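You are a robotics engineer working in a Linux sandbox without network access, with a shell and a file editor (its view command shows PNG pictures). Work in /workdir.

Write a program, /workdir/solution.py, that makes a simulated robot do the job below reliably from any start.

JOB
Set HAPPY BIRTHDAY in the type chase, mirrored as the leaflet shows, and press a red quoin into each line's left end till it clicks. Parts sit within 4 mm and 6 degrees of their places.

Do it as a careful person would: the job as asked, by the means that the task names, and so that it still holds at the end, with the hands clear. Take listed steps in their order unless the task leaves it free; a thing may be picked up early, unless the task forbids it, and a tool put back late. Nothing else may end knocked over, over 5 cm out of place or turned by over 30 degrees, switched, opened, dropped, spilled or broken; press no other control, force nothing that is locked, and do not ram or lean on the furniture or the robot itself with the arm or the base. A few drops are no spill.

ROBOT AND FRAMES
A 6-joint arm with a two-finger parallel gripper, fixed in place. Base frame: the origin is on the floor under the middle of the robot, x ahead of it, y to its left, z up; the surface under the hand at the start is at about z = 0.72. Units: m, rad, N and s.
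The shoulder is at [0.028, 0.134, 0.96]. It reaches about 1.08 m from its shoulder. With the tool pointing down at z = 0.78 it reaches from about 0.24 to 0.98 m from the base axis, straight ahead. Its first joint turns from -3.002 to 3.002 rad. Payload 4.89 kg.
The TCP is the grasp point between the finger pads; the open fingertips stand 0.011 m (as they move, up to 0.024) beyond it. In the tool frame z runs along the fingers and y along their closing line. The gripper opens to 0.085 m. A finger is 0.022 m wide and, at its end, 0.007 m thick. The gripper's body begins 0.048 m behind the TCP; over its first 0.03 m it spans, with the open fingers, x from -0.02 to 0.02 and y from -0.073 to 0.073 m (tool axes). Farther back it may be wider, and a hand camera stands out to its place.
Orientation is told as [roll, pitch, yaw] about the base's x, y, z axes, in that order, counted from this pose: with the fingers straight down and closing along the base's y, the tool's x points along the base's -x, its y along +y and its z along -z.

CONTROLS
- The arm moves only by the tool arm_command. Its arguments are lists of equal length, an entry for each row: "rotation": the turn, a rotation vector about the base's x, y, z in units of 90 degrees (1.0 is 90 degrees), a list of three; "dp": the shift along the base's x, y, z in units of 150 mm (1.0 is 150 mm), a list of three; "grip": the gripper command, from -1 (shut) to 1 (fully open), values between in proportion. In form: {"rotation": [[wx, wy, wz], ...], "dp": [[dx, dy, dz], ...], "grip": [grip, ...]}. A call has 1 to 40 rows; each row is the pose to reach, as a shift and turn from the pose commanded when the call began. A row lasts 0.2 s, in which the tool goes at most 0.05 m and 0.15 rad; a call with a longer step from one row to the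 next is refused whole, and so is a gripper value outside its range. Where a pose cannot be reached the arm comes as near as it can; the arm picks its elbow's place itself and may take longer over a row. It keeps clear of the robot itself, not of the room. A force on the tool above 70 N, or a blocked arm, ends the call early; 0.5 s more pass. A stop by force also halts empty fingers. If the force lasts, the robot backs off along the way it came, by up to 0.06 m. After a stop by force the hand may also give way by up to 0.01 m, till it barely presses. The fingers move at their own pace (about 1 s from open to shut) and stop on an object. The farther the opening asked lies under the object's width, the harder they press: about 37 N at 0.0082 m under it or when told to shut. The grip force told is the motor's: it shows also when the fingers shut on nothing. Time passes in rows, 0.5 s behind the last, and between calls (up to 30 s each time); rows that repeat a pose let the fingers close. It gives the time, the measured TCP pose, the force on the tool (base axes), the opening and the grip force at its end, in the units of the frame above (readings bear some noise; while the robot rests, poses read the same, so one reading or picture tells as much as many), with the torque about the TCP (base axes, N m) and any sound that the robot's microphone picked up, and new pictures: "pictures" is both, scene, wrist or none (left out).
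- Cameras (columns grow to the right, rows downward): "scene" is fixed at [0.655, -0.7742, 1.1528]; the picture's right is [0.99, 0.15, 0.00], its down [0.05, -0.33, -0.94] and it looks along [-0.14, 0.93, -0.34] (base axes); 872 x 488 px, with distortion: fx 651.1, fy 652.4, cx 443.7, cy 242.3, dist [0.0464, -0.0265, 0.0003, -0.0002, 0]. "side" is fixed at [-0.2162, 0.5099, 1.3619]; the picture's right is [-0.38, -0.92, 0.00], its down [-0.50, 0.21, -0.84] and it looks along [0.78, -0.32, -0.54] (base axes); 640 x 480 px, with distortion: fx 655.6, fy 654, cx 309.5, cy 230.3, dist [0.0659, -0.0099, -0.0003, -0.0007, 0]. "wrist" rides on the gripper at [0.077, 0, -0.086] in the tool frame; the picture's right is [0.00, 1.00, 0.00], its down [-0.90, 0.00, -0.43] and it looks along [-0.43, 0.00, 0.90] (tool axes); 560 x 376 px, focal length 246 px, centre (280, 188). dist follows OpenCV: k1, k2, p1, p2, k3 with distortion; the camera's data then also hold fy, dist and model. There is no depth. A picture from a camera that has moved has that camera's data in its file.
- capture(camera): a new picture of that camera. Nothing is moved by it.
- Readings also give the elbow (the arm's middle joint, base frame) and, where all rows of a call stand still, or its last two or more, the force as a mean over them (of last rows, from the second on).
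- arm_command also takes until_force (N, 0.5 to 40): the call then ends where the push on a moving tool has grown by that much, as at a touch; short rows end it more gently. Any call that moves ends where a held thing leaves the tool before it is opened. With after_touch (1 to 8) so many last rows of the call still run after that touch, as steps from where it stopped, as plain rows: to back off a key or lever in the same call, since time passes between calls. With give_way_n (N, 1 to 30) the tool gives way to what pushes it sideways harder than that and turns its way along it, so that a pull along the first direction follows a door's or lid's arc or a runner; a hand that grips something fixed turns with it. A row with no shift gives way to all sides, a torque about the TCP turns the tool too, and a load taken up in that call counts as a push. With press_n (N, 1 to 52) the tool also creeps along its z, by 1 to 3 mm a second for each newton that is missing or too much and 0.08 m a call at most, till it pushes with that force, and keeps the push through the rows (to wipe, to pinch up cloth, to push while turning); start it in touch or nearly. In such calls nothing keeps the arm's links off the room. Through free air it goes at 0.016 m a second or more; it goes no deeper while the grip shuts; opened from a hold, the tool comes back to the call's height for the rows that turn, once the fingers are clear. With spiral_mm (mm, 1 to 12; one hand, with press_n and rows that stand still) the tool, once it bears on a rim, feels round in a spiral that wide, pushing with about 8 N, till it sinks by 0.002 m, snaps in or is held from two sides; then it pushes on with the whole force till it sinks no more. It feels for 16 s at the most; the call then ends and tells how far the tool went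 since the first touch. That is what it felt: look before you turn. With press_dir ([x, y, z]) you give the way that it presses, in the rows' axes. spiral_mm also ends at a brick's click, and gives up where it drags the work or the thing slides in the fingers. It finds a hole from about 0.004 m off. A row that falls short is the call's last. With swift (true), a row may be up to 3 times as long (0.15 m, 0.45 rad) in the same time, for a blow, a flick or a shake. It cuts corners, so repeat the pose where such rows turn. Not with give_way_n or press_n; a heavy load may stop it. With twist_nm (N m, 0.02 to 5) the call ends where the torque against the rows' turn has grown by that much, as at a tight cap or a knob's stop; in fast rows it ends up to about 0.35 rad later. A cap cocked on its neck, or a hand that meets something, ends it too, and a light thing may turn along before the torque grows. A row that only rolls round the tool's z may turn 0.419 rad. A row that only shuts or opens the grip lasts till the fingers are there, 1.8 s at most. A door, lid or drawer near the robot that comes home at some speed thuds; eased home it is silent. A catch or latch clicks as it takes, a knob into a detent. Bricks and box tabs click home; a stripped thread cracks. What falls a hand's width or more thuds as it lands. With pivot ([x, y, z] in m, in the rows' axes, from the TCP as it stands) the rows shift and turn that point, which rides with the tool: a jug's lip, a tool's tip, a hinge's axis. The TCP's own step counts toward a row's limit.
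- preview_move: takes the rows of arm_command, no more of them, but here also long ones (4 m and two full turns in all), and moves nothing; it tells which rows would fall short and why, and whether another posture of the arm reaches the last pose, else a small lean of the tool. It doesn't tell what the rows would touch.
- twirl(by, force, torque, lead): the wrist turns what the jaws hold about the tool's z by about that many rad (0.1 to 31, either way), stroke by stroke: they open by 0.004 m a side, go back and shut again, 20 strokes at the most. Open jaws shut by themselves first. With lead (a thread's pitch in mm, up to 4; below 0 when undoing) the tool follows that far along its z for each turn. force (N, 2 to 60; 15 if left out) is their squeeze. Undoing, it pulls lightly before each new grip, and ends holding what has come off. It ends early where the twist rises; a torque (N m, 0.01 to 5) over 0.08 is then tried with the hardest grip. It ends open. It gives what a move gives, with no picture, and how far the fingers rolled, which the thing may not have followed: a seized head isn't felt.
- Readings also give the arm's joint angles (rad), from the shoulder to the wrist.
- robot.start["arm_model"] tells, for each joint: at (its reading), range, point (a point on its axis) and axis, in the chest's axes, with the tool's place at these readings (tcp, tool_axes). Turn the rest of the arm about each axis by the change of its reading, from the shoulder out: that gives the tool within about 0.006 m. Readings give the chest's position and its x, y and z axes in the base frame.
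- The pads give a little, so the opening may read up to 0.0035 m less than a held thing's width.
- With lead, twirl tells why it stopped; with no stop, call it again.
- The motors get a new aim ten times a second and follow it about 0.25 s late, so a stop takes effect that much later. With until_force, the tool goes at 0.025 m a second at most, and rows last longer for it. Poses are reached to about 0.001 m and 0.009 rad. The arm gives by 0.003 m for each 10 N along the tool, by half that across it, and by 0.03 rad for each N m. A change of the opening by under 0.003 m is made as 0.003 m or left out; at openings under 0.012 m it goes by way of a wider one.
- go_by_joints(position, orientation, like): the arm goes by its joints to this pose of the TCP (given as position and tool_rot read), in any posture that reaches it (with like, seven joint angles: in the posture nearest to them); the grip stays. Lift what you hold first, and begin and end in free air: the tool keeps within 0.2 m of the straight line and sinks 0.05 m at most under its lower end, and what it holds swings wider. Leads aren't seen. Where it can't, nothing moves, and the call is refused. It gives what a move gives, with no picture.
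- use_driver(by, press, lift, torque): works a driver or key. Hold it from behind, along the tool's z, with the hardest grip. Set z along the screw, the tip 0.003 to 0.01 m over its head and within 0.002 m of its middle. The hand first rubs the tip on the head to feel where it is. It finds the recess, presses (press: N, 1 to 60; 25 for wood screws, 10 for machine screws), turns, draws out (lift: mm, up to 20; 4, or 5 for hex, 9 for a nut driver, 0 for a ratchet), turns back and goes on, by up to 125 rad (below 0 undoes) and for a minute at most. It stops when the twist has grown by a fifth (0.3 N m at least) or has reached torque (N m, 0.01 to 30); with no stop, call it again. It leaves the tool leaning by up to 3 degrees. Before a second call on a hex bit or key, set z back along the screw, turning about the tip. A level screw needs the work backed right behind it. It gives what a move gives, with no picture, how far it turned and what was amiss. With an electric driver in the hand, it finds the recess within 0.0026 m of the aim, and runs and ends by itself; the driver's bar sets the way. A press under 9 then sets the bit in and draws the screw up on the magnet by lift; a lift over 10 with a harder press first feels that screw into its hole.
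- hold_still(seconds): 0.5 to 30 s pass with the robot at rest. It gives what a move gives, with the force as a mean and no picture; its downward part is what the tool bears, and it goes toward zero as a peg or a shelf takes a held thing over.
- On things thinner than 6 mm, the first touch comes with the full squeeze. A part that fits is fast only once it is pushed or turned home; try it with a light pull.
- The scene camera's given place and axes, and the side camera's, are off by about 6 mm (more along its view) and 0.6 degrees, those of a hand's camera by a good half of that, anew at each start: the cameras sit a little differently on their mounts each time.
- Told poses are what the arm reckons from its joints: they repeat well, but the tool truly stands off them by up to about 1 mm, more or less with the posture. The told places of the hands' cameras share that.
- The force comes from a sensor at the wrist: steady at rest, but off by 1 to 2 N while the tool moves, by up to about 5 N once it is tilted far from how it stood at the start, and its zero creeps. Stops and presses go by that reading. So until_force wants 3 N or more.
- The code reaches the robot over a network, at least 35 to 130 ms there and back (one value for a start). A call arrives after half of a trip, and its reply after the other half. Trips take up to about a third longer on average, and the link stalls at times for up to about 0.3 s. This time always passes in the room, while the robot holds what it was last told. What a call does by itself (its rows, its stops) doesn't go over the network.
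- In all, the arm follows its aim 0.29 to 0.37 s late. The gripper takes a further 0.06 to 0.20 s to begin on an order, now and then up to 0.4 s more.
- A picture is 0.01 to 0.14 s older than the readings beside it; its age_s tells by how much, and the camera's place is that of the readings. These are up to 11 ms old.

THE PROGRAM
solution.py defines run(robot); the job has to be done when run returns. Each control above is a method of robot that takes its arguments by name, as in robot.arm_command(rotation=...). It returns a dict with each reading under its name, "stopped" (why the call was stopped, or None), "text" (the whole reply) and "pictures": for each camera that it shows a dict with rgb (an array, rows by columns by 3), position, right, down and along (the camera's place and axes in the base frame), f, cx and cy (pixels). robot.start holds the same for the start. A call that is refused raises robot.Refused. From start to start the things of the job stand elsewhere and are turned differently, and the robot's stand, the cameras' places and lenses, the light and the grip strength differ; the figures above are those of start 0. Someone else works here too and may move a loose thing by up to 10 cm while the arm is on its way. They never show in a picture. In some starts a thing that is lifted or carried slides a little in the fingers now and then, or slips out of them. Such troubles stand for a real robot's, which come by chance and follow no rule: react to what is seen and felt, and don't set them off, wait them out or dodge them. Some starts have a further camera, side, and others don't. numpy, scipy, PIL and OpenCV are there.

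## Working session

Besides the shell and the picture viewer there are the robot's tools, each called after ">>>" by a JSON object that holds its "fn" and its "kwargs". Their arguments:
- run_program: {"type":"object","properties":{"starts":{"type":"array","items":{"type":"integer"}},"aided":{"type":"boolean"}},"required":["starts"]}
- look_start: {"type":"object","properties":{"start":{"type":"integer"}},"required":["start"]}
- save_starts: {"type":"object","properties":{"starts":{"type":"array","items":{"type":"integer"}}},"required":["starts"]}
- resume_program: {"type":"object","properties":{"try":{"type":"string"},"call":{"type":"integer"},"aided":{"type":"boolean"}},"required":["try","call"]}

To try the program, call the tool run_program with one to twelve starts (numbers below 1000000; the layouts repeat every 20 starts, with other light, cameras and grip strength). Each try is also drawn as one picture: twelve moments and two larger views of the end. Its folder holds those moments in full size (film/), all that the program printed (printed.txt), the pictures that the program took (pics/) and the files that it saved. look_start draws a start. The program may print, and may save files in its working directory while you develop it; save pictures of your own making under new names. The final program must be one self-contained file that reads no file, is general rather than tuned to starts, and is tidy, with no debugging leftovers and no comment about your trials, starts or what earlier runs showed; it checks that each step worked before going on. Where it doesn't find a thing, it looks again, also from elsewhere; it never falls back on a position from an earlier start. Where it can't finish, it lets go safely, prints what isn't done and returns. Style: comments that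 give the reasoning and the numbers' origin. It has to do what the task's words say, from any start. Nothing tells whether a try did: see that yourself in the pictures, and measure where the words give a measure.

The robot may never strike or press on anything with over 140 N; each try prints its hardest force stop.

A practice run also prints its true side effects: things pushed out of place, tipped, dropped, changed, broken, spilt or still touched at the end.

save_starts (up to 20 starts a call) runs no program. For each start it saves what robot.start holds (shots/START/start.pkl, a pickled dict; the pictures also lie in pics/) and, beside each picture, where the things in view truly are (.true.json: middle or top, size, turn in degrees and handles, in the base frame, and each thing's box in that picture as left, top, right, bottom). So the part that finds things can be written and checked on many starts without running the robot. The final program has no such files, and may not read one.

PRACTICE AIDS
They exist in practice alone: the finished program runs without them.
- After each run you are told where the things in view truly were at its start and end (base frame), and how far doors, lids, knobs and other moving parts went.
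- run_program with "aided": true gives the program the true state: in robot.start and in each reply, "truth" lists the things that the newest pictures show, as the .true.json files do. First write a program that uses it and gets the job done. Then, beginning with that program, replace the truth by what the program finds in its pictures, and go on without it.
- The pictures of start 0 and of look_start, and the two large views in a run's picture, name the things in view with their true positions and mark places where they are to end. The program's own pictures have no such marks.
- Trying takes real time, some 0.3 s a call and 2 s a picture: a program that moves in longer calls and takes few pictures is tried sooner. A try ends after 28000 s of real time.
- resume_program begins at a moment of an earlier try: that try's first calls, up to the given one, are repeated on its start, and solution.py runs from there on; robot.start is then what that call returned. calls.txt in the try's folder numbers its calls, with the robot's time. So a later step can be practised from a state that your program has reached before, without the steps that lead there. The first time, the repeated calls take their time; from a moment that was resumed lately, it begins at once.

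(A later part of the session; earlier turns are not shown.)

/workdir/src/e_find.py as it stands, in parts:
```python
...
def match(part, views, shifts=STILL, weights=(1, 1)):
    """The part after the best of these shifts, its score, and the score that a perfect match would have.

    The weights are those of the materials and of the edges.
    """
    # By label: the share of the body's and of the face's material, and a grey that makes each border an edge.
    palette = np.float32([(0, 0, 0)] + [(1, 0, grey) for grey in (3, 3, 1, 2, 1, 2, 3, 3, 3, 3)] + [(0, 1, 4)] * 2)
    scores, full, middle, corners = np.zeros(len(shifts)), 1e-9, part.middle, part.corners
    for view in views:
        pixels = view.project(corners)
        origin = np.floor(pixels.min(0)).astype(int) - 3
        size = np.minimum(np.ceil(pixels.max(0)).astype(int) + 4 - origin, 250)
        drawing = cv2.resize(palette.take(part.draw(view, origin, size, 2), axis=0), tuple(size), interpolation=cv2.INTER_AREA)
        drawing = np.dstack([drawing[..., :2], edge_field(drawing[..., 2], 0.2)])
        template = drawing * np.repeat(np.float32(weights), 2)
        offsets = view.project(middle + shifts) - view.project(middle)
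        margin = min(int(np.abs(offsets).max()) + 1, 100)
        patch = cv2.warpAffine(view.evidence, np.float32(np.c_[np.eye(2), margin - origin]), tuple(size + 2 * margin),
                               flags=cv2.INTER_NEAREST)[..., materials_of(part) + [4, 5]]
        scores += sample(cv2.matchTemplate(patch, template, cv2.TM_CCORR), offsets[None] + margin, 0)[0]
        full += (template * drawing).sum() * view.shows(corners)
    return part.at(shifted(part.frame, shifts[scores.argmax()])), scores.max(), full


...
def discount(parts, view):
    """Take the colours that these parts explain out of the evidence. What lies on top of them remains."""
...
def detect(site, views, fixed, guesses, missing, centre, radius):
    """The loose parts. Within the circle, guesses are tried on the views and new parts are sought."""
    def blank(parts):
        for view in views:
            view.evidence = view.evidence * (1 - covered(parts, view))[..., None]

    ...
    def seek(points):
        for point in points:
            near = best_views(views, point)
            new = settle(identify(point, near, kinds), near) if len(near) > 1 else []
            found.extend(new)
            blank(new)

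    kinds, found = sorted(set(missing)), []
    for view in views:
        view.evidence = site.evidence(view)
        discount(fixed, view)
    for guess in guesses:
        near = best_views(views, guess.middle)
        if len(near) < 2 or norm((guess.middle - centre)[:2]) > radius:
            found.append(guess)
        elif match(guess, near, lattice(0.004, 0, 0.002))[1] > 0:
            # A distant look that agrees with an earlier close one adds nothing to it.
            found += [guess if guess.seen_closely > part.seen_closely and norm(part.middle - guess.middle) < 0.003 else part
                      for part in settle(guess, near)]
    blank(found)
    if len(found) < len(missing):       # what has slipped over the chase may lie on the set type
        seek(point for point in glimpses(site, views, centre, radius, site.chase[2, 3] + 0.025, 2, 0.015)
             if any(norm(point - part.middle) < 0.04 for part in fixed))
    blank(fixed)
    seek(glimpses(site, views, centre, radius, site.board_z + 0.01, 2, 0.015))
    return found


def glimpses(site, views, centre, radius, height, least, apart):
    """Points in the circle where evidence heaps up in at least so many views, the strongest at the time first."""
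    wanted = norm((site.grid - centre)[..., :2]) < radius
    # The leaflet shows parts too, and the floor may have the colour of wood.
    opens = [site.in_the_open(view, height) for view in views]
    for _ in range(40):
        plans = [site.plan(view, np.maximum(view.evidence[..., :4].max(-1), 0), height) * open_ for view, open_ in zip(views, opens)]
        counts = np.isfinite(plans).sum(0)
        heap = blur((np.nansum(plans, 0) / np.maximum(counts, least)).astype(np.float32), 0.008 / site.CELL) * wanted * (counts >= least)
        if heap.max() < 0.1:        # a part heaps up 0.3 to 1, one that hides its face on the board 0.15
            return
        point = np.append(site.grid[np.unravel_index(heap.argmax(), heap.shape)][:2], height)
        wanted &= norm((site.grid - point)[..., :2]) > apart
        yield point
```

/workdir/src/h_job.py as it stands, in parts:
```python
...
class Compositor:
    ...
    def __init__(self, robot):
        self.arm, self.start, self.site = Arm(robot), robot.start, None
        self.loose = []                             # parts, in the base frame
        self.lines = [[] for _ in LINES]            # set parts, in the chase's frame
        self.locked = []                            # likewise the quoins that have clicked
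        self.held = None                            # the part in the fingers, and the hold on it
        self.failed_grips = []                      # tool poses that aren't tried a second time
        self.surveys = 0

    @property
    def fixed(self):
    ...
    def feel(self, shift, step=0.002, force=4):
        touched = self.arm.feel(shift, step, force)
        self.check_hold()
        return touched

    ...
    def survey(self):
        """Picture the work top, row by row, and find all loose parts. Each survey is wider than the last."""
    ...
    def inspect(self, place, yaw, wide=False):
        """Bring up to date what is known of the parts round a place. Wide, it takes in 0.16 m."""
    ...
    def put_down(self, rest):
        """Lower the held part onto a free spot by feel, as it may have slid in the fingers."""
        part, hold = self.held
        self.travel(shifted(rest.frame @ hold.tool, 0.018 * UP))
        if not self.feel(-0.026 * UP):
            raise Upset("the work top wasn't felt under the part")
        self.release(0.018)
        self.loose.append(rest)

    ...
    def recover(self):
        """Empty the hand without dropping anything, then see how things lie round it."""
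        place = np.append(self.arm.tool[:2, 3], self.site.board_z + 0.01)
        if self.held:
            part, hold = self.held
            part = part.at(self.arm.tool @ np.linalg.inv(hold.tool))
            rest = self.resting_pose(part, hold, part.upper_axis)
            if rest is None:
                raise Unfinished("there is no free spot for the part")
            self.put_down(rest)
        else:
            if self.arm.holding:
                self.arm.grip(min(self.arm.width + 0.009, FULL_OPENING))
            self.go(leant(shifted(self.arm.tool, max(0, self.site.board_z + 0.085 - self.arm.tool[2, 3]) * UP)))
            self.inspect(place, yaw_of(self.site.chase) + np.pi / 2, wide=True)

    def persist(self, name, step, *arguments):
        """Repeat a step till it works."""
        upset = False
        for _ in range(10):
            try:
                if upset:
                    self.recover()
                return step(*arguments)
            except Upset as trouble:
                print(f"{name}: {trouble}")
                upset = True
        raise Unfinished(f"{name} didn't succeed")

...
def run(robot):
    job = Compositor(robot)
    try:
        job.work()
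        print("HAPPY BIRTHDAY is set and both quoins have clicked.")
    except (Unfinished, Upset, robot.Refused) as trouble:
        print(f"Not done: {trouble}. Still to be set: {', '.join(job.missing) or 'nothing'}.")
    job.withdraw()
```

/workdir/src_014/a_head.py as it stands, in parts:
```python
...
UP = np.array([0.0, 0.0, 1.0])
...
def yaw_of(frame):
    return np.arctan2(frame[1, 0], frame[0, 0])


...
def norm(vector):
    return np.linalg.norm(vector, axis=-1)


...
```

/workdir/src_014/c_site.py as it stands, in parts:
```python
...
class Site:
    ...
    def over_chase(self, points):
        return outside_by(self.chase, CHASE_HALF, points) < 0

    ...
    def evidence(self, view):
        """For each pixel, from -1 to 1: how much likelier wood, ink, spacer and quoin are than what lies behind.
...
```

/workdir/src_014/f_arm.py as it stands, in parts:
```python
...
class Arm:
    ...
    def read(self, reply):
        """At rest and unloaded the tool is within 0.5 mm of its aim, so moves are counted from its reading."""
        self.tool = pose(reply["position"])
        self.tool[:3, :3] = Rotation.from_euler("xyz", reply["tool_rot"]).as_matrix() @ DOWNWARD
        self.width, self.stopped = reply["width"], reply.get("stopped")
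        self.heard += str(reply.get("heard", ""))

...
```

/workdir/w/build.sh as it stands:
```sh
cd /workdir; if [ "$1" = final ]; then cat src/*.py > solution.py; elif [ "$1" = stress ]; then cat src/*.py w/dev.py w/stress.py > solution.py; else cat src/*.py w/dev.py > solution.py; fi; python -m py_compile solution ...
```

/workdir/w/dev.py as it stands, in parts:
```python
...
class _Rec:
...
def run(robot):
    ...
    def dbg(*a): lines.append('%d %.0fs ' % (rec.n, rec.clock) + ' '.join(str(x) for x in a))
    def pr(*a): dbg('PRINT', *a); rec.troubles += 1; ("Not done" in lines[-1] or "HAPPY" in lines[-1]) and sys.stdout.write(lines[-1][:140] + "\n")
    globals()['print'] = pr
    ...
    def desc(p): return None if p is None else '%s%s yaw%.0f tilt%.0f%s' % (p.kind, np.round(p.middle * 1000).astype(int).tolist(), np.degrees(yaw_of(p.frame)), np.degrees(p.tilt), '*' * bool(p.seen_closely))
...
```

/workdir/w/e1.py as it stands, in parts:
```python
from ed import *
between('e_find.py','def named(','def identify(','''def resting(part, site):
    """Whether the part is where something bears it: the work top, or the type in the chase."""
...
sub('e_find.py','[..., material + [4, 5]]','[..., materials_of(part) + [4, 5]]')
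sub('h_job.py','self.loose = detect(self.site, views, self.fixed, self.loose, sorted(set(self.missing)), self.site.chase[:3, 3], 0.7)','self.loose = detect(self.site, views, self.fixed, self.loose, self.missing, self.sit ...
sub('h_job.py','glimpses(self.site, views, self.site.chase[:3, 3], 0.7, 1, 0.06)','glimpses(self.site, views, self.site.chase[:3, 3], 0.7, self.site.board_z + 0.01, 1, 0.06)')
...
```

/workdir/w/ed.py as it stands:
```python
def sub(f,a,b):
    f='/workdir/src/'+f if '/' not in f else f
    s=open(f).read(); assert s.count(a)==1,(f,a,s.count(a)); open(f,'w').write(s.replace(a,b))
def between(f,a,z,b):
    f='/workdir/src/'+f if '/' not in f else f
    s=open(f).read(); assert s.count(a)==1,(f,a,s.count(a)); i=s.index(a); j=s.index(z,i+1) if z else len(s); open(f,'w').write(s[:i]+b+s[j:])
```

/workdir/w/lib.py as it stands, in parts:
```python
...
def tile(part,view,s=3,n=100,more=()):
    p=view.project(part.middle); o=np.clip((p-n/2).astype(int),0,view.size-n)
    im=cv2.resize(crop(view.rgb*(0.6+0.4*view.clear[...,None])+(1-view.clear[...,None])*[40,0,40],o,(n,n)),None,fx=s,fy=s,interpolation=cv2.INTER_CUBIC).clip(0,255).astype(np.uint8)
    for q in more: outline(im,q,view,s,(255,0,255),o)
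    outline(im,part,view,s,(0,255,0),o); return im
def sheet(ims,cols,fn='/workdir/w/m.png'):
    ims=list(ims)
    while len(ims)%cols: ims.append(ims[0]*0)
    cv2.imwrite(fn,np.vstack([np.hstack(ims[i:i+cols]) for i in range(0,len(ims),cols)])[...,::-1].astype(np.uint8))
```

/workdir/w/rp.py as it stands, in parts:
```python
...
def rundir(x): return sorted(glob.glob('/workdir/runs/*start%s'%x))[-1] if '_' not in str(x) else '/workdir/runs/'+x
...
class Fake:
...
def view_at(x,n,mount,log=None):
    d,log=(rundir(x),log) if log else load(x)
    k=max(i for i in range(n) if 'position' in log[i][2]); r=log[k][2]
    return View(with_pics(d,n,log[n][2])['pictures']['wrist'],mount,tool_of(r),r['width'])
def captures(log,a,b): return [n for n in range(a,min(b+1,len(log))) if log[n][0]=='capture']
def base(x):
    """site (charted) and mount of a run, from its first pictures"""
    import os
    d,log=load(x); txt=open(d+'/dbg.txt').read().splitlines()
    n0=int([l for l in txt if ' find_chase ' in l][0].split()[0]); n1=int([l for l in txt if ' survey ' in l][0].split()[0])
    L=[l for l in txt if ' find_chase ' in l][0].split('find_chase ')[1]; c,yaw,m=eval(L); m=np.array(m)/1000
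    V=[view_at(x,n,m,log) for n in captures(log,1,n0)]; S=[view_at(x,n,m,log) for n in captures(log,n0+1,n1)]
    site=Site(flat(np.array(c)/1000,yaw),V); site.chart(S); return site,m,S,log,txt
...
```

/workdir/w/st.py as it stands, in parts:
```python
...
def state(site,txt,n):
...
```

```bash
cd /workdir/w && grep -A12 "^205 " ../runs/015_start292/dbg.txt | cut -c1-160; grep -A10 "^401 " ../runs/015_start286/dbg.txt | cut -c1-160
cat > b2.py <<'E'
from st import *
x='015_start292'
site,m,S,log,txt=base(x); fixed,missing=state(site,txt,205)
V=[view_at(x,n,m,log) for n in captures(log,206,240)]; print(len(V))
k=max(j for j in range(206) if 'position' in log[j][2]); place=np.append(log[k][2]['position'][:2],site.board_z+0.01)
P=detect(site,V[:4],fixed,[],missing,place,0.16); p=[p for p in P if site.over_chase(p.middle)][0]
ims=[tile(p,v,4,70) for v in V[:6]]
Q=detect(site,V[4:6],fixed,[p],missing,p.middle,0.07); print([desc(q) for q in Q])
ims+=[tile(Q[0],v,4,70) for v in V[4:6]]
sheet(ims,4)
E
python b2.py
```

```text
205 200s PRINT H: the part slipped out of the fingers
226 213s inspect (16, 16)
232 243s inspect (16, 16)
232 243s look_again ('P[508, 480, 755] yaw-12 tilt92', 'H[510, 479, 752] yaw175 tilt90*')
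232 243s PRINT H: moving it to a free spot first
238 267s pick (True, 'H[510, 479, 752] yaw175 tilt90*', [0.0, -21.8, 10.0], 28.1)
245 276s put_down H[474, 336, 738] yaw175 tilt90
251 281s inspect (16, 16)
251 281s look_again ('H[683, 530, 739] yaw0 tilt0', 'H[683, 530, 739] yaw0 tilt0*')
258 292s pick (True, 'H[683, 530, 739] yaw0 tilt0', [0.0, 0.0, 35.1], 36.0)
263 297s track_chase ([431.8, 510.2], np.float64(0.05), -0.7, np.float64(0.2))
266 302s seat ([61.2, 30.8], [62.2, 30.4, -9.3])
268 306s slide [64.0, 30.8, -9.3]
401 539s PRINT Y: the part slipped out of the fingers
431 558s inspect (12, 12)
437 573s inspect (12, 12)
437 573s look_again ('Y[483, 578, 752] yaw-20 tilt162', 'Y[483, 578, 752] yaw-21 tilt162*')
437 573s PRINT Y: moving it to a free spot first
445 573s pick (False, 'Y[483, 578, 752] yaw-21 tilt162*', [0.0, 10.6, -6.4], 24.0)
452 586s pick (True, 'Y[483, 578, 752] yaw-21 tilt162*', [0.0, 8.4, -8.6], 26.8)
459 597s put_down Y[453, 436, 738] yaw-14 tilt90
466 604s inspect (12, 12)
466 604s look_again ('Y[121, 513, 739] yaw-44 tilt0*', 'Y[120, 513, 739] yaw-44 tilt0*')
473 614s pick (True, 'Y[120, 513, 739] yaw-44 tilt0', [0.0, 0.0, 35.1], 36.0)
6
['H[510, 479, 752] y175 t90 up[0, -1, 0]']
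```

View /workdir/w/m.png

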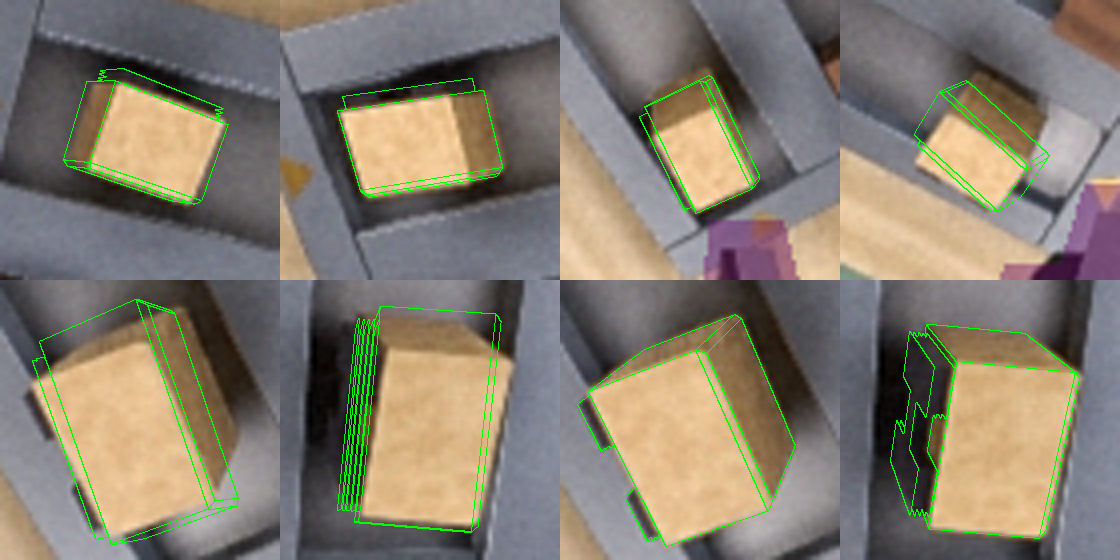

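```bash
cd /workdir/w && cat > e2.py <<'E'
from ed import *
sub('e_find.py','''    def blank(parts):
''','''    def weigh():
        for view in views:
            view.evidence = site.evidence(view)
            discount(fixed, view)

    def blank(parts):
''')
sub('e_find.py','''    for view in views:
        view.evidence = site.evidence(view)
        discount(fixed, view)
    for guess in guesses:''','''    weigh()
    for guess in guesses:''')
between('e_find.py','''    blank(found)
    if len(found) < len(missing):''','def glimpses(','''    blank(found + fixed)
    seek(glimpses(site, views, centre, radius, site.board_z + 0.01, 2, 0.015))
    if len(found) < len(missing):       # what has slipped over the chase may lie on the set type
        weigh()
        blank(found)
        seek(point for point in glimpses(site, views, centre, radius, site.chase[2, 3] + 0.025, 2, 0.015)
             if any(norm(point - part.middle) < 0.04 for part in fixed))
    return found


''')
sub('h_job.py','if not self.feel(-0.026 * UP):','if not self.feel(-0.045 * UP):')
sub('h_job.py','''        self.surveys = 0

''','''        self.surveys = 0                            # made since the last part was set

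''')
sub('h_job.py','''        """Repeat a step till it works."""
        upset = False
''','''        """Repeat a step till it works."""
        upset, self.surveys = False, 0
''')
sub('h_job.py','''            self.inspect(place, yaw_of(self.site.chase) + np.pi / 2, wide=True)

''','''            self.inspect(place, yaw_of(self.site.chase) + np.pi / 2, wide=True)
            if len(self.loose) < len(self.missing):     # a lost part may lie in the hand's way, so it is sought at once
                self.survey()

''')
E
python e2.py; grep -n "inspect (" ../runs/015_start*/dbg.txt | grep -B0 -v "xxx" | awk -F'inspect ' '{print $2}' | python -c "
import sys,collections
print(collections.Counter(eval(l)[1]-eval(l)[0] for l in sys.stdin))"
for f in ../runs/01[345]_start*/dbg.txt; do grep -A1 "slipped" $f | grep inspect | awk -v f=$f -F'inspect ' '{print f,$2}'; done | python -c "
import sys
L=[l.split(' ',1) for l in sys.stdin]; print(len(L),[(a[8:20],b.strip()) for a,b in L if eval(b)[0]!=eval(b)[1]])"
```

```text
Counter({0: 223, 1: 191, 2: 31, 3: 2})
93 [('015_start280', '(16, 17)'), ('015_start280', '(16, 17)'), ('015_start280', '(16, 17)'), ('015_start280', '(14, 15)'), ('015_start281', '(14, 15)'), ('015_start281', '(13, 14)'), ('015_start281', '(10, 12)'), ('015_start281', '(9, 11)'), ('015_start281', '(9, 11)'), ('015_start281', '(9, 11)'), ('015_start281', '(3, 4)'), ('015_start282', '(16, 17)'), ('015_start282', '(16, 17)'), ('015_start282', '(15, 17)'), ('015_start282', '(14, 15)'), ('015_start282', '(6, 8)'), ('015_start284', '(16, 17)'), ('015_start284', '(16, 17)'), ('015_start284', '(16, 17)'), ('015_start284', '(14, 16)'), ('015_start284', '(11, 12)'), ('015_start284', '(11, 12)'), ('015_start284', '(4, 5)'), ('015_start286', '(12, 13)'), ('015_start286', '(8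, 9)'), ('015_start286', '(1, 2)'), ('015_start286', '(1, 2)'), ('015_start286', '(1, 2)'), ('015_start286', '(1, 2)'), ('015_start287', '(11, 12)'), ('015_start287', '(10, 11)'), ('015_start287', '(10, 11)'), ('015_start287', '(10, 11)'), ('015_start287', '(8, 9)'), ('015_start287', '(8, 9)'), ('015_start287', '(4, 5)'), ('015_start287', '(3, 4)'), ('015_start289', '(16, 17)'), ('015_start289', '(16, 17)'), ('015_start289', '(14, 15)'), ('015_start292', '(7, 8)'), ('015_start292', '(4, 5)'), ('015_start292', '(1, 2)'), ('015_start292', '(1, 2)'), ('015_start292', '(1, 2)'), ('015_start293', '(16, 17)'), ('015_start293', '(14, 16)'), ('015_start293', '(12, 15)'), ('015_start293', '(12, 14)'), ('015_start293', '(7, 8)'), ('015_start293', '(2, 3)'), ('015_start293', '(1, 2)'), ('015_start293', '(1, 2)')]
```

```bash
cd /workdir/w && cat > e3.py <<'E'
from ed import *
sub('h_job.py','''    except (Unfinished, Upset, robot.Refused) as trouble:
''','''    except Exception as trouble:        # whatever the trouble is, the hand has to let go and get clear
''')
sub('/workdir/w/dev.py','''    def pr(*a): dbg('PRINT', *a);''','''    def pr(*a): "Not done" in str(a[0]) and dbg(traceback.format_exc()); dbg('PRINT', *a);''')
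E
python e3.py
cat > replay.py <<'E'
from rp import *
import lib,os,warnings,re; warnings.simplefilter('ignore')
x=sys.argv[1]; os.makedirs('/tmp/rp_'+x,exist_ok=True); os.chdir('/tmp/rp_'+x)
exec(open('/workdir/w/dev.py').read(),lib.__dict__)
lib.run(Fake(x))
def key(f): return [re.sub(r'^\d+ \d+s ','',l).strip() for l in open(f) if re.search(' (look_again|survey|PRINT|put_down) ',l)]
A,B=key(rundir(x)+'/dbg.txt'),key('dbg.txt')
def same(a,b):
    na,nb=(np.array(re.findall(r'-?\d+',s),float) for s in (a,b))
    return re.sub(r'[-\d]+','',a)==re.sub(r'[-\d]+','',b) and np.abs(na-nb).max(initial=0)<=2
sys.stdout.write('%s %d %d %s\n'%(x,len(A),len(B),open('dbg.txt').read().splitlines()[-1]))
for a,b in zip(A,B):
    if not same(a,b): sys.stdout.write('  OLD %s\n  NEW %s\n'%(a[:700],b[:700]))
E
cd /workdir && sh w/build.sh stress && ls runs | grep 014 | tr '\n' ' ' && cd w && (ls ../runs | grep 014_ | OMP_NUM_THREADS=1 OPENBLAS_NUM_THREADS=1 xargs -P2 -n1 python replay.py > replay14.txt 2>&1 &)
```

```text
1738 solution.py
014_start260 014_start261 014_start264 014_start266 014_start268 014_start269 014_start270 014_start271 014_start274 014_start275 
```

>>> {"fn": "run_program", "kwargs": {"starts": [301,302,307,309,313,305,308,316,318,319]}}

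```text
start 301: the program ran to its end; ended at 1463 s after 849 calls; force stops 0; side effects: none; picture: runs/016_start301/film.png
truly, at the start (base frame, m): spacing block middle [0.167, 0.657, 0.738], turned 121.0 degrees; letter h block middle [0.683, 0.63, 0.741], turned 0.0 degrees; letter a block middle [0.442, 0.454, 0.732], turned -128.0 degrees; letter p block middle [0.749, 0.63, 0.741], turned 0.0 degrees; letter p block middle [0.127, 0.747, 0.741], turned 178.0 degrees; letter y block middle [0.617, 0.63, 0.741], turned 0.0 degrees; spacing block middle [0.47, 0.719, 0.738], turned 1.0 degrees; letter b block middle [0.636, 0.349, 0.732], turned -37.0 degrees; letter i block middle [0.144, 0.391, 0.732], turned -53.0 degrees; letter r block middle [0.62, 0.444, 0.732], turned 9.0 degrees; letter t block middle [0.238, 0.645, 0.741], turned -177.0 degrees; letter h block middle [0.579, 0.373, 0.732], turned -150.0 degrees; letter d block middle [0.153, 0.595, 0.741], turned -88.0 degrees; letter a block middle [0.683, 0.715, 0.741], turned 0.0 degrees; letter y block middle [0.134, 0.534, 0.741], turned -74.0 degrees; spring quoin middle [0.628, 0.761, 0.739], turned -178.0 degrees
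truly, at the end (base frame, m): spacing block middle [0.36, 0.641, 0.743], turned 180.0 degrees; letter h block middle [0.619, 0.632, 0.764], turned 0.0 degrees; letter a block middle [0.467, 0.64, 0.746], turned 0.0 degrees; letter p block middle [0.44, 0.64, 0.746], turned 0.0 degrees; letter p block middle [0.416, 0.64, 0.746], turned 0.0 degrees; letter y block middle [0.617, 0.63, 0.741], turned 0.0 degrees; spacing block middle [0.527, 0.641, 0.743], turned 0.0 degrees; letter b block middle [0.531, 0.579, 0.746], turned 0.0 degrees; letter i block middle [0.511, 0.579, 0.746], turned 0.0 degrees; letter r block middle [0.606, 0.451, 0.732], turned 15.0 degrees; letter t block middle [0.238, 0.645, 0.741], turned -177.0 degrees; letter h block middle [0.496, 0.64, 0.746], turned 180.0 degrees; letter d block middle [0.153, 0.595, 0.741], turned -88.0 degrees; letter a block middle [0.683, 0.715, 0.741], turned 0.0 degrees; letter y block middle [0.39, 0.641, 0.746], turned 0.0 degrees; spring quoin middle [0.628, 0.761, 0.739], turned -178.0 degrees
849 1432s PRINT Not done: dev budget. Still to be set: R, T, H, D, A, Y, quoin, quoin.
~~~~~^^^^^^^^^^^^^^^^^^^^^^^^^^^^^^^^^^^^^^^^^^^^^^^^^^^^^^^^^^^^^^^^^^^^^^^^^^^
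  File "solution.py", line 1031, in move
    self.read(self.robot.arm_command(**self.rows(batch, start), **options))
              ~~~~~~~~~~~~~~~~~~~~~~^^^^^^^^^^^^^^^^^^^^^^^^^^^^^^^^^^^^^^
  File "solution.py", line 1731, in g
    return f(**k)
  File "solution.py", line 1676, in f
    if time.time() - s.t0 > 5400 or s.clock > 2600 or s.troubles > 60: raise RuntimeError('dev budget')
                                                                       ^^^^^^^^^^^^^^^^^^^^^^^^^^^^^^^^
RuntimeError: dev budget

start 302: the program ran to its end; ended at 845 s after 502 calls; force stops 0; side effects: none; picture: runs/016_start302/film.png
truly, at the start (base frame, m): spacing block middle [0.081, 0.63, 0.738], turned 0.0 degrees; letter h block middle [0.583, 0.63, 0.741], turned 0.0 degrees; letter a block middle [0.15, 0.609, 0.741], turned 74.0 degrees; letter p block middle [0.649, 0.63, 0.741], turned 0.0 degrees; letter p block middle [-0.026, 0.69, 0.741], turned -170.0 degrees; letter y block middle [0.51, 0.577, 0.741], turned -6.0 degrees; spacing block middle [0.168, 0.733, 0.738], turned -76.0 degrees; letter b block middle [0.525, 0.453, 0.732], turned 177.0 degrees; letter i block middle [0.011, 0.416, 0.732], turned -15.0 degrees; letter r block middle [0.639, 0.413, 0.732], turned 158.0 degrees; letter t block middle [0.14, 0.655, 0.741], turned 98.0 degrees; letter h block middle [0.609, 0.515, 0.741], turned -155.0 degrees; letter d block middle [0.099, 0.759, 0.741], turned 142.0 degrees; letter a block middle [0.583, 0.715, 0.741], turned 0.0 degrees; letter y block middle [0.062, 0.41, 0.732], turned -35.0 degrees; spring quoin middle [0.458, 0.714, 0.739], turned -148.0 degrees
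truly, at the end (base frame, m): spacing block middle [0.081, 0.63, 0.738], turned 0.0 degrees; letter h block middle [0.396, 0.641, 0.746], turned 0.0 degrees; letter a block middle [0.367, 0.641, 0.746], turned 0.0 degrees; letter p block middle [0.34, 0.641, 0.746], turned 0.0 degrees; letter p block middle [0.316, 0.641, 0.746], turned 0.0 degrees; letter y block middle [0.51, 0.577, 0.741], turned -6.0 degrees; spacing block middle [0.427, 0.64, 0.743], turned 180.0 degrees; letter b block middle [0.525, 0.453, 0.732], turned 177.0 degrees; letter i block middle [0.011, 0.416, 0.732], turned -15.0 degrees; letter r block middle [0.639, 0.413, 0.732], turned 158.0 degrees; letter t block middle [0.14, 0.655, 0.741], turned 98.0 degrees; letter h block middle [0.609, 0.515, 0.741], turned -155.0 degrees; letter d block middle [0.099, 0.759, 0.741], turned 142.0 degrees; letter a block middle [0.583, 0.715, 0.741], turned 0.0 degrees; letter y block middle [0.062, 0.41, 0.732], turned -35.0 degrees; spring quoin middle [0.458, 0.714, 0.739], turned -148.0 degrees
502 845s PRINT Not done: dev budget. Still to be set: Y, spacer, B, I, R, T, H, D, A, Y, quoin, quoin.
~~~~~^^^^^^^^^^^^^^^^^^^^^^^^^^^^^^^^^^^^^^^^^^^^^^^^^^^^^^^^^^^^^^^^^^^^^^^^^^^
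  File "solution.py", line 1031, in move
    self.read(self.robot.arm_command(**self.rows(batch, start), **options))
              ~~~~~~~~~~~~~~~~~~~~~~^^^^^^^^^^^^^^^^^^^^^^^^^^^^^^^^^^^^^^
  File "solution.py", line 1731, in g
    return f(**k)
  File "solution.py", line 1676, in f
    if time.time() - s.t0 > 5400 or s.clock > 2600 or s.troubles > 60: raise RuntimeError('dev budget')
                                                                       ^^^^^^^^^^^^^^^^^^^^^^^^^^^^^^^^
RuntimeError: dev budget

start 307: the program ran to its end; ended at 1456 s after 1170 calls; force stops 0; side effects: none; picture: runs/016_start307/film.png
truly, at the start (base frame, m): spacing block middle [0.283, 0.571, 0.738], turned -171.0 degrees; letter h block middle [0.733, 0.58, 0.741], turned 0.0 degrees; letter a block middle [0.291, 0.445, 0.741], turned 80.0 degrees; letter p block middle [0.799, 0.58, 0.741], turned 0.0 degrees; letter p block middle [0.236, 0.727, 0.738], turned 48.0 degrees; letter y block middle [0.67, 0.552, 0.741], turned -100.0 degrees; spacing block middle [0.516, 0.719, 0.738], turned -106.0 degrees; letter b block middle [0.719, 0.442, 0.741], turned 101.0 degrees; letter i block middle [0.151, 0.51, 0.741], turned 167.0 degrees; letter r block middle [0.815, 0.43, 0.738], turned 22.0 degrees; letter t block middle [0.097, 0.676, 0.734], turned -6.0 degrees; letter h block middle [0.631, 0.451, 0.741], turned 179.0 degrees; letter d block middle [0.141, 0.603, 0.741], turned 154.0 degrees; letter a block middle [0.733, 0.665, 0.741], turned 0.0 degrees; letter y block middle [0.205, 0.382, 0.732], turned -82.0 degrees; spring quoin middle [0.644, 0.693, 0.739], turned 178.0 degrees
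truly, at the end (base frame, m): spacing block middle [0.41, 0.591, 0.743], turned 180.0 degrees; letter h block middle [0.492, 0.529, 0.746], turned 0.0 degrees; letter a block middle [0.518, 0.591, 0.746], turned 0.0 degrees; letter p block middle [0.466, 0.591, 0.746], turned 0.0 degrees; letter p block middle [0.491, 0.591, 0.746], turned 0.0 degrees; letter y block middle [0.44, 0.59, 0.746], turned 0.0 degrees; spacing block middle [0.577, 0.591, 0.743], turned 180.0 degrees; letter b block middle [0.581, 0.529, 0.746], turned 0.0 degrees; letter i block middle [0.562, 0.529, 0.746], turned 180.0 degrees; letter r block middle [0.542, 0.529, 0.746], turned 0.0 degrees; letter t block middle [0.517, 0.529, 0.746], turned 0.0 degrees; letter h block middle [0.546, 0.591, 0.746], turned 180.0 degrees; letter d block middle [0.464, 0.529, 0.746], turned 0.0 degrees; letter a block middle [0.435, 0.53, 0.746], turned 0.0 degrees; letter y block middle [0.407, 0.529, 0.746], turned 0.0 degrees; spring quoin middle [0.381, 0.529, 0.745], turned 0.0 degrees
1169 1452s PRINT HAPPY BIRTHDAY is set and both quoins have clicked.

start 309: the program ran to its end; ended at 2258 s after 1954 calls; force stops 0; side effects: none; picture: runs/016_start309/film.png
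truly, at the start (base frame, m): spacing block middle [0.072, 0.681, 0.735], turned -73.0 degrees; letter h block middle [0.683, 0.53, 0.741], turned 0.0 degrees; letter a block middle [0.257, 0.385, 0.739], turned -58.0 degrees; letter p block middle [0.749, 0.53, 0.741], turned 0.0 degrees; letter p block middle [0.131, 0.538, 0.741], turned 163.0 degrees; letter y block middle [0.603, 0.544, 0.741], turned 179.0 degrees; spacing block middle [0.274, 0.641, 0.738], turned -103.0 degrees; letter b block middle [0.604, 0.3, 0.732], turned -94.0 degrees; letter i block middle [0.057, 0.442, 0.726], turned 5.0 degrees; letter r block middle [0.664, 0.361, 0.732], turned -87.0 degrees; letter t block middle [0.272, 0.552, 0.741], turned 88.0 degrees; letter h block middle [0.591, 0.25, 0.732], turned 83.0 degrees; letter d block middle [0.194, 0.665, 0.741], turned 84.0 degrees; letter a block middle [0.683, 0.615, 0.741], turned 0.0 degrees; letter y block middle [0.1, 0.305, 0.732], turned 65.0 degrees; spring quoin middle [0.617, 0.615, 0.739], turned 0.0 degrees
truly, at the end (base frame, m): spacing block middle [0.36, 0.541, 0.743], turned 180.0 degrees; letter h block middle [0.441, 0.479, 0.746], turned 0.0 degrees; letter a block middle [0.385, 0.479, 0.746], turned 0.0 degrees; letter p block middle [0.44, 0.541, 0.746], turned 0.0 degrees; letter p block middle [0.416, 0.541, 0.746], turned 0.0 degrees; letter y block middle [0.39, 0.541, 0.746], turned 0.0 degrees; spacing block middle [0.527, 0.541, 0.743], turned 0.0 degrees; letter b block middle [0.531, 0.479, 0.746], turned 0.0 degrees; letter i block middle [0.512, 0.479, 0.746], turned 0.0 degrees; letter r block middle [0.492, 0.479, 0.746], turned 0.0 degrees; letter t block middle [0.467, 0.479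, 0.746], turned 0.0 degrees; letter h block middle [0.496, 0.54, 0.746], turned 180.0 degrees; letter d block middle [0.414, 0.479, 0.746], turned 0.0 degrees; letter a block middle [0.467, 0.54, 0.746], turned 0.0 degrees; letter y block middle [0.357, 0.479, 0.746], turned 0.0 degrees; spring quoin middle [0.331, 0.541, 0.745], turned 0.0 degrees
1954 2257s PRINT Not done: dev budget. Still to be set: quoin.
~~~~~^^^^^^^^^^^^^^^^^^^^^^^^^^^^^^^^^^^^^^^^^^^^^^^^^^^^^^^^^^^^^^^^^^^^^^^^^^^
  File "solution.py", line 1031, in move
    self.read(self.robot.arm_command(**self.rows(batch, start), **options))
              ~~~~~~~~~~~~~~~~~~~~~~^^^^^^^^^^^^^^^^^^^^^^^^^^^^^^^^^^^^^^
  File "solution.py", line 1731, in g
    return f(**k)
  File "solution.py", line 1676, in f
    if time.time() - s.t0 > 5400 or s.clock > 2600 or s.troubles > 60: raise RuntimeError('dev budget')
                                                                       ^^^^^^^^^^^^^^^^^^^^^^^^^^^^^^^^
RuntimeError: dev budget

start 313: the program ran to its end; ended at 1450 s after 1142 calls; force stops 0; side effects: none; picture: runs/016_start313/film.png
truly, at the start (base frame, m): spacing block middle [0.032, 0.803, 0.738], turned -23.0 degrees; letter h block middle [0.583, 0.68, 0.741], turned 0.0 degrees; letter a block middle [0.33, 0.522, 0.732], turned 81.0 degrees; letter p block middle [0.649, 0.68, 0.741], turned 0.0 degrees; letter p block middle [-0.023, 0.832, 0.737], turned -9.0 degrees; letter y block middle [0.517, 0.68, 0.741], turned 0.0 degrees; spacing block middle [0.189, 0.801, 0.738], turned 139.0 degrees; letter b block middle [0.567, 0.493, 0.732], turned -34.0 degrees; letter i block middle [0.08, 0.563, 0.741], turned 86.0 degrees; letter r block middle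 [0.494, 0.452, 0.732], turned -35.0 degrees; letter t block middle [0.139, 0.703, 0.741], turned -54.0 degrees; letter h block middle [0.619, 0.555, 0.741], turned 30.0 degrees; letter d block middle [-0.008, 0.707, 0.741], turned -105.0 degrees; letter a block middle [0.583, 0.765, 0.741], turned 0.0 degrees; letter y block middle [0.034, 0.478, 0.732], turned -36.0 degrees; spring quoin middle [0.432, 0.76, 0.739], turned 165.0 degrees
truly, at the end (base frame, m): spacing block middle [0.26, 0.691, 0.743], turned 0.0 degrees; letter h block middle [0.342, 0.63, 0.746], turned 0.0 degrees; letter a block middle [0.285, 0.629, 0.746], turned 0.0 degrees; letter p block middle [0.341, 0.691, 0.746], turned 0.0 degrees; letter p block middle [0.316, 0.69, 0.746], turned 0.0 degrees; letter y block middle [0.29, 0.69, 0.746], turned 0.0 degrees; spacing block middle [0.427, 0.691, 0.743], turned 180.0 degrees; letter b block middle [0.431, 0.629, 0.746], turned 0.0 degrees; letter i block middle [0.412, 0.629, 0.746], turned 0.0 degrees; letter r block middle [0.392, 0.629, 0.746], turned 0.0 degrees; letter t block middle [0.367, 0.629, 0.746], turned 0.0 degrees; letter h block middle [0.396, 0.691, 0.746], turned 0.0 degrees; letter d block middle [0.314, 0.629, 0.746], turned 0.0 degrees; letter a block middle [0.368, 0.691, 0.746], turned 0.0 degrees; letter y block middle [0.257, 0.629, 0.746], turned 0.0 degrees; spring quoin middle [0.232, 0.691, 0.745], turned -180.0 degrees
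1141 1447s PRINT HAPPY BIRTHDAY is set and both quoins have clicked.

start 305: the program ran to its end; ended at 1521 s after 1735 calls; force stops 0; side effects: none; picture: runs/016_start305/film.png
truly, at the start (base frame, m): spacing block middle [0.131, 0.53, 0.738], turned 0.0 degrees; letter h block middle [0.633, 0.53, 0.741], turned 0.0 degrees; letter a block middle [0.346, 0.405, 0.741], turned -119.0 degrees; letter p block middle [0.699, 0.53, 0.741], turned 0.0 degrees; letter p block middle [0.039, 0.651, 0.741], turned 116.0 degrees; letter y block middle [0.567, 0.53, 0.741], turned 0.0 degrees; spacing block middle [0.243, 0.607, 0.738], turned -178.0 degrees; letter b block middle [0.546, 0.361, 0.732], turned -70.0 degrees; letter i block middle [0.054, 0.405, 0.741], turned 141.0 degrees; letter r block middle [0.607, 0.236, 0.732], turned 100.0 degrees; letter t block middle [0.137, 0.583, 0.741], turned -123.0 degrees; letter h block middle [0.661, 0.438, 0.741], turned 35.0 degrees; letter d block middle [0.036, 0.533, 0.741], turned 134.0 degrees; letter a block middle [0.633, 0.615, 0.741], turned 0.0 degrees; letter y block middle [0.14, 0.249, 0.732], turned -55.0 degrees; spring quoin middle [0.546, 0.591, 0.739], turned 150.0 degrees
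truly, at the end (base frame, m): spacing block middle [0.477, 0.541, 0.743], turned 0.0 degrees; letter h block middle [0.446, 0.541, 0.746], turned 0.0 degrees; letter a block middle [0.418, 0.541, 0.746], turned 0.0 degrees; letter p block middle [0.391, 0.541, 0.746], turned 0.0 degrees; letter p block middle [0.366, 0.54, 0.746], turned 0.0 degrees; letter y block middle [0.34, 0.541, 0.746], turned 0.0 degrees; spacing block middle [0.31, 0.541, 0.743], turned 180.0 degrees; letter b block middle [0.481, 0.479, 0.746], turned 0.0 degrees; letter i block middle [0.462, 0.479, 0.746], turned 180.0 degrees; letter r block middle [0.442, 0.479, 0.746], turned 0.0 degrees; letter t block middle [0.417, 0.479, 0.746], turned 0.0 degrees; letter h block middle [0.392, 0.48, 0.746], turned 0.0 degrees; letter d block middle [0.364, 0.479, 0.746], turned 0.0 degrees; letter a block middle [0.335, 0.479, 0.746], turned 0.0 degrees; letter y block middle [0.307, 0.479, 0.746], turned 0.0 degrees; spring quoin middle [0.281, 0.48, 0.745], turned -180.0 degrees
1734 1518s PRINT HAPPY BIRTHDAY is set and both quoins have clicked.

start 308: the program ran to its end; ended at 1306 s after 1169 calls; force stops 0; side effects: none; picture: runs/016_start308/film.png
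truly, at the start (base frame, m): spacing block middle [0.181, 0.53, 0.738], turned 0.0 degrees; letter h block middle [0.683, 0.53, 0.741], turned 0.0 degrees; letter a block middle [0.232, 0.475, 0.741], turned -79.0 degrees; letter p block middle [0.749, 0.53, 0.741], turned 0.0 degrees; letter p block middle [0.139, 0.667, 0.741], turned 128.0 degrees; letter y block middle [0.614, 0.559, 0.741], turned 0.0 degrees; spacing block middle [0.342, 0.652, 0.738], turned -160.0 degrees; letter b block middle [0.654, 0.45, 0.741], turned 24.0 degrees; letter i block middle [0.199, 0.35, 0.732], turned -90.0 degrees; letter r block middle [0.687, 0.329, 0.732], turned -166.0 degrees; letter t block middle [0.241, 0.545, 0.741], turned 121.0 degrees; letter h block middle [0.584, 0.241, 0.732], turned -121.0 degrees; letter d block middle [0.119, 0.508, 0.741], turned -23.0 degrees; letter a block middle [0.683, 0.615, 0.741], turned 0.0 degrees; letter y block middle [0.137, 0.321, 0.732], turned 11.0 degrees; spring quoin middle [0.583, 0.634, 0.739], turned -167.0 degrees
truly, at the end (base frame, m): spacing block middle [0.36, 0.541, 0.743], turned 0.0 degrees; letter h block middle [0.442, 0.479, 0.746], turned 0.0 degrees; letter a block middle [0.468, 0.541, 0.746], turned 0.0 degrees; letter p block middle [0.441, 0.541, 0.746], turned 0.0 degrees; letter p block middle [0.416, 0.541, 0.746], turned 0.0 degrees; letter y block middle [0.39, 0.541, 0.746], turned 0.0 degrees; spacing block middle [0.527, 0.541, 0.743], turned 180.0 degrees; letter b block middle [0.531, 0.479, 0.746], turned 0.0 degrees; letter i block middle [0.512, 0.48, 0.746], turned 180.0 degrees; letter r block middle [0.492, 0.479, 0.746], turned 0.0 degrees; letter t block middle [0.467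, 0.48, 0.746], turned 0.0 degrees; letter h block middle [0.496, 0.541, 0.746], turned 0.0 degrees; letter d block middle [0.414, 0.48, 0.746], turned 0.0 degrees; letter a block middle [0.385, 0.479, 0.746], turned 0.0 degrees; letter y block middle [0.357, 0.479, 0.746], turned 0.0 degrees; spring quoin middle [0.332, 0.541, 0.745], turned 180.0 degrees
1168 1302s PRINT HAPPY BIRTHDAY is set and both quoins have clicked.

start 316: the program ran to its end; ended at 1489 s after 1495 calls; force stops 0; side effects: none; picture: runs/016_start316/film.png
truly, at the start (base frame, m): spacing block middle [0.454, 0.497, 0.738], turned 37.0 degrees; letter h block middle [0.787, -0.037, 0.741], turned -45.0 degrees; letter a block middle [0.361, 0.169, 0.737], turned 152.0 degrees; letter p block middle [0.834, -0.084, 0.741], turned -45.0 degrees; letter p block middle [0.47, 0.325, 0.741], turned -150.0 degrees; letter y block middle [0.722, 0.014, 0.741], turned 23.0 degrees; spacing block middle [0.709, 0.165, 0.738], turned -124.0 degrees; letter b block middle [0.652, -0.135, 0.733], turned 137.0 degrees; letter i block middle [0.266, 0.206, 0.732], turned -157.0 degrees; letter r block middle [0.759, -0.104, 0.741], turned 64.0 degrees; letter t block middle [0.479, 0.271, 0.741], turned -45.0 degrees; letter h block middle [0.641, -0.071, 0.741], turned -141.0 degrees; letter d block middle [0.385, 0.364, 0.741], turned -45.0 degrees; letter a block middle [0.847, 0.023, 0.741], turned -45.0 degrees; letter y block middle [0.331, 0.304, 0.741], turned 102.0 degrees; spring quoin middle [0.8, 0.069, 0.739], turned -45.0 degrees
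truly, at the end (base frame, m): spacing block middle [0.567, 0.199, 0.743], turned -45.0 degrees; letter h block middle [0.581, 0.098, 0.746], turned -45.0 degrees; letter a block middle [0.642, 0.123, 0.746], turned -45.0 degrees; letter p block middle [0.606, 0.159, 0.746], turned -45.0 degrees; letter p block middle [0.623, 0.142, 0.746], turned -45.0 degrees; letter y block middle [0.588, 0.178, 0.746], turned -45.0 degrees; spacing block middle [0.685, 0.081, 0.743], turned -45.0 degrees; letter b block middle [0.644, 0.035, 0.746], turned -45.0 degrees; letter i block middle [0.631, 0.049, 0.746], turned 135.0 degrees; letter r block middle [0.616, 0.062, 0.746], turned -45.0 degrees; letter t block middle [0.599, 0.079, 0.746], turned -45.0 degrees; letter h block middle [0.663, 0.103, 0.746], turned -45.0 degrees; letter d block middle [0.561, 0.118, 0.746], turned -45.0 degrees; letter a block middle [0.541, 0.138, 0.746], turned -45.0 degrees; letter y block middle [0.521, 0.158, 0.746], turned -45.0 degrees; spring quoin middle [0.546, 0.219, 0.745], turned -45.0 degrees
1494 1486s PRINT HAPPY BIRTHDAY is set and both quoins have clicked.

start 318: the program ran to its end; ended at 1591 s after 1407 calls; force stops 0; side effects: none; picture: runs/016_start318/film.png
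truly, at the start (base frame, m): spacing block middle [0.036, 0.605, 0.738], turned 124.0 degrees; letter h block middle [0.633, 0.53, 0.741], turned 0.0 degrees; letter a block middle [0.338, 0.394, 0.741], turned 86.0 degrees; letter p block middle [0.699, 0.53, 0.741], turned 0.0 degrees; letter p block middle [0.125, 0.616, 0.741], turned 87.0 degrees; letter y block middle [0.567, 0.53, 0.741], turned 0.0 degrees; spacing block middle [0.434, 0.655, 0.738], turned -102.0 degrees; letter b block middle [0.535, 0.391, 0.741], turned -121.0 degrees; letter i block middle [0.05, 0.463, 0.741], turned 160.0 degrees; letter r block middle [0.703, 0.409, 0.741], turned 155.0 degrees; letter t block middle [0.208, 0.57, 0.741], turned 175.0 degrees; letter h block middle [0.609, 0.445, 0.741], turned -159.0 degrees; letter d block middle [0.062, 0.685, 0.737], turned -165.0 degrees; letter a block middle [0.633, 0.615, 0.741], turned 0.0 degrees; letter y block middle [0.138, 0.426, 0.741], turned 54.0 degrees; spring quoin middle [0.484, 0.653, 0.739], turned 7.0 degrees
truly, at the end (base frame, m): spacing block middle [0.31, 0.541, 0.743], turned 180.0 degrees; letter h block middle [0.392, 0.479, 0.746], turned 0.0 degrees; letter a block middle [0.418, 0.541, 0.746], turned 0.0 degrees; letter p block middle [0.366, 0.541, 0.746], turned 0.0 degrees; letter p block middle [0.391, 0.541, 0.746], turned 0.0 degrees; letter y block middle [0.307, 0.479, 0.746], turned 0.0 degrees; spacing block middle [0.477, 0.541, 0.743], turned 180.0 degrees; letter b block middle [0.481, 0.479, 0.746], turned 0.0 degrees; letter i block middle [0.462, 0.479, 0.746], turned 180.0 degrees; letter r block middle [0.442, 0.479, 0.746], turned 0.0 degrees; letter t block middle [0.417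, 0.479, 0.746], turned 0.0 degrees; letter h block middle [0.446, 0.541, 0.746], turned 180.0 degrees; letter d block middle [0.364, 0.48, 0.746], turned 0.0 degrees; letter a block middle [0.335, 0.479, 0.746], turned 0.0 degrees; letter y block middle [0.34, 0.54, 0.746], turned 0.0 degrees; spring quoin middle [0.281, 0.48, 0.745], turned -1.0 degrees
1406 1587s PRINT HAPPY BIRTHDAY is set and both quoins have clicked.

start 319: the program ran to its end; ended at 1279 s after 1013 calls; force stops 0; side effects: none; picture: runs/016_start319/film.png
truly, at the start (base frame, m): spacing block middle [0.223, 0.732, 0.736], turned -139.0 degrees; letter h block middle [0.733, 0.58, 0.741], turned 0.0 degrees; letter a block middle [0.335, 0.42, 0.736], turned 45.0 degrees; letter p block middle [0.799, 0.58, 0.741], turned 0.0 degrees; letter p block middle [0.158, 0.726, 0.739], turned 19.0 degrees; letter y block middle [0.639, 0.575, 0.741], turned 173.0 degrees; spacing block middle [0.583, 0.704, 0.738], turned 13.0 degrees; letter b block middle [0.738, 0.434, 0.739], turned -32.0 degrees; letter i block middle [0.204, 0.376, 0.732], turned -27.0 degrees; letter r block middle [0.799, 0.495, 0.741], turned 0.0 degrees; letter t block middle [0.297, 0.58, 0.741], turned 0.0 degrees; letter h block middle [0.81, 0.434, 0.739], turned -43.0 degrees; letter d block middle [0.233, 0.582, 0.741], turned -83.0 degrees; letter a block middle [0.733, 0.665, 0.741], turned 0.0 degrees; letter y block middle [0.188, 0.46, 0.741], turned 155.0 degrees; spring quoin middle [0.669, 0.689, 0.739], turned -26.0 degrees
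truly, at the end (base frame, m): spacing block middle [0.41, 0.59, 0.743], turned 180.0 degrees; letter h block middle [0.546, 0.591, 0.746], turned 0.0 degrees; letter a block middle [0.518, 0.591, 0.746], turned 0.0 degrees; letter p block middle [0.466, 0.59, 0.746], turned 0.0 degrees; letter p block middle [0.491, 0.59, 0.746], turned 0.0 degrees; letter y block middle [0.44, 0.591, 0.746], turned 0.0 degrees; spacing block middle [0.577, 0.591, 0.743], turned 0.0 degrees; letter b block middle [0.581, 0.53, 0.746], turned 0.0 degrees; letter i block middle [0.562, 0.529, 0.746], turned 0.0 degrees; letter r block middle [0.542, 0.529, 0.746], turned 0.0 degrees; letter t block middle [0.517, 0.53, 0.746], turned 0.0 degrees; letter h block middle [0.492, 0.529, 0.746], turned 0.0 degrees; letter d block middle [0.464, 0.529, 0.746], turned 0.0 degrees; letter a block middle [0.435, 0.529, 0.746], turned 0.0 degrees; letter y block middle [0.407, 0.529, 0.746], turned 0.0 degrees; spring quoin middle [0.381, 0.591, 0.745], turned 0.0 degrees
1012 1276s PRINT HAPPY BIRTHDAY is set and both quoins have clicked.
```

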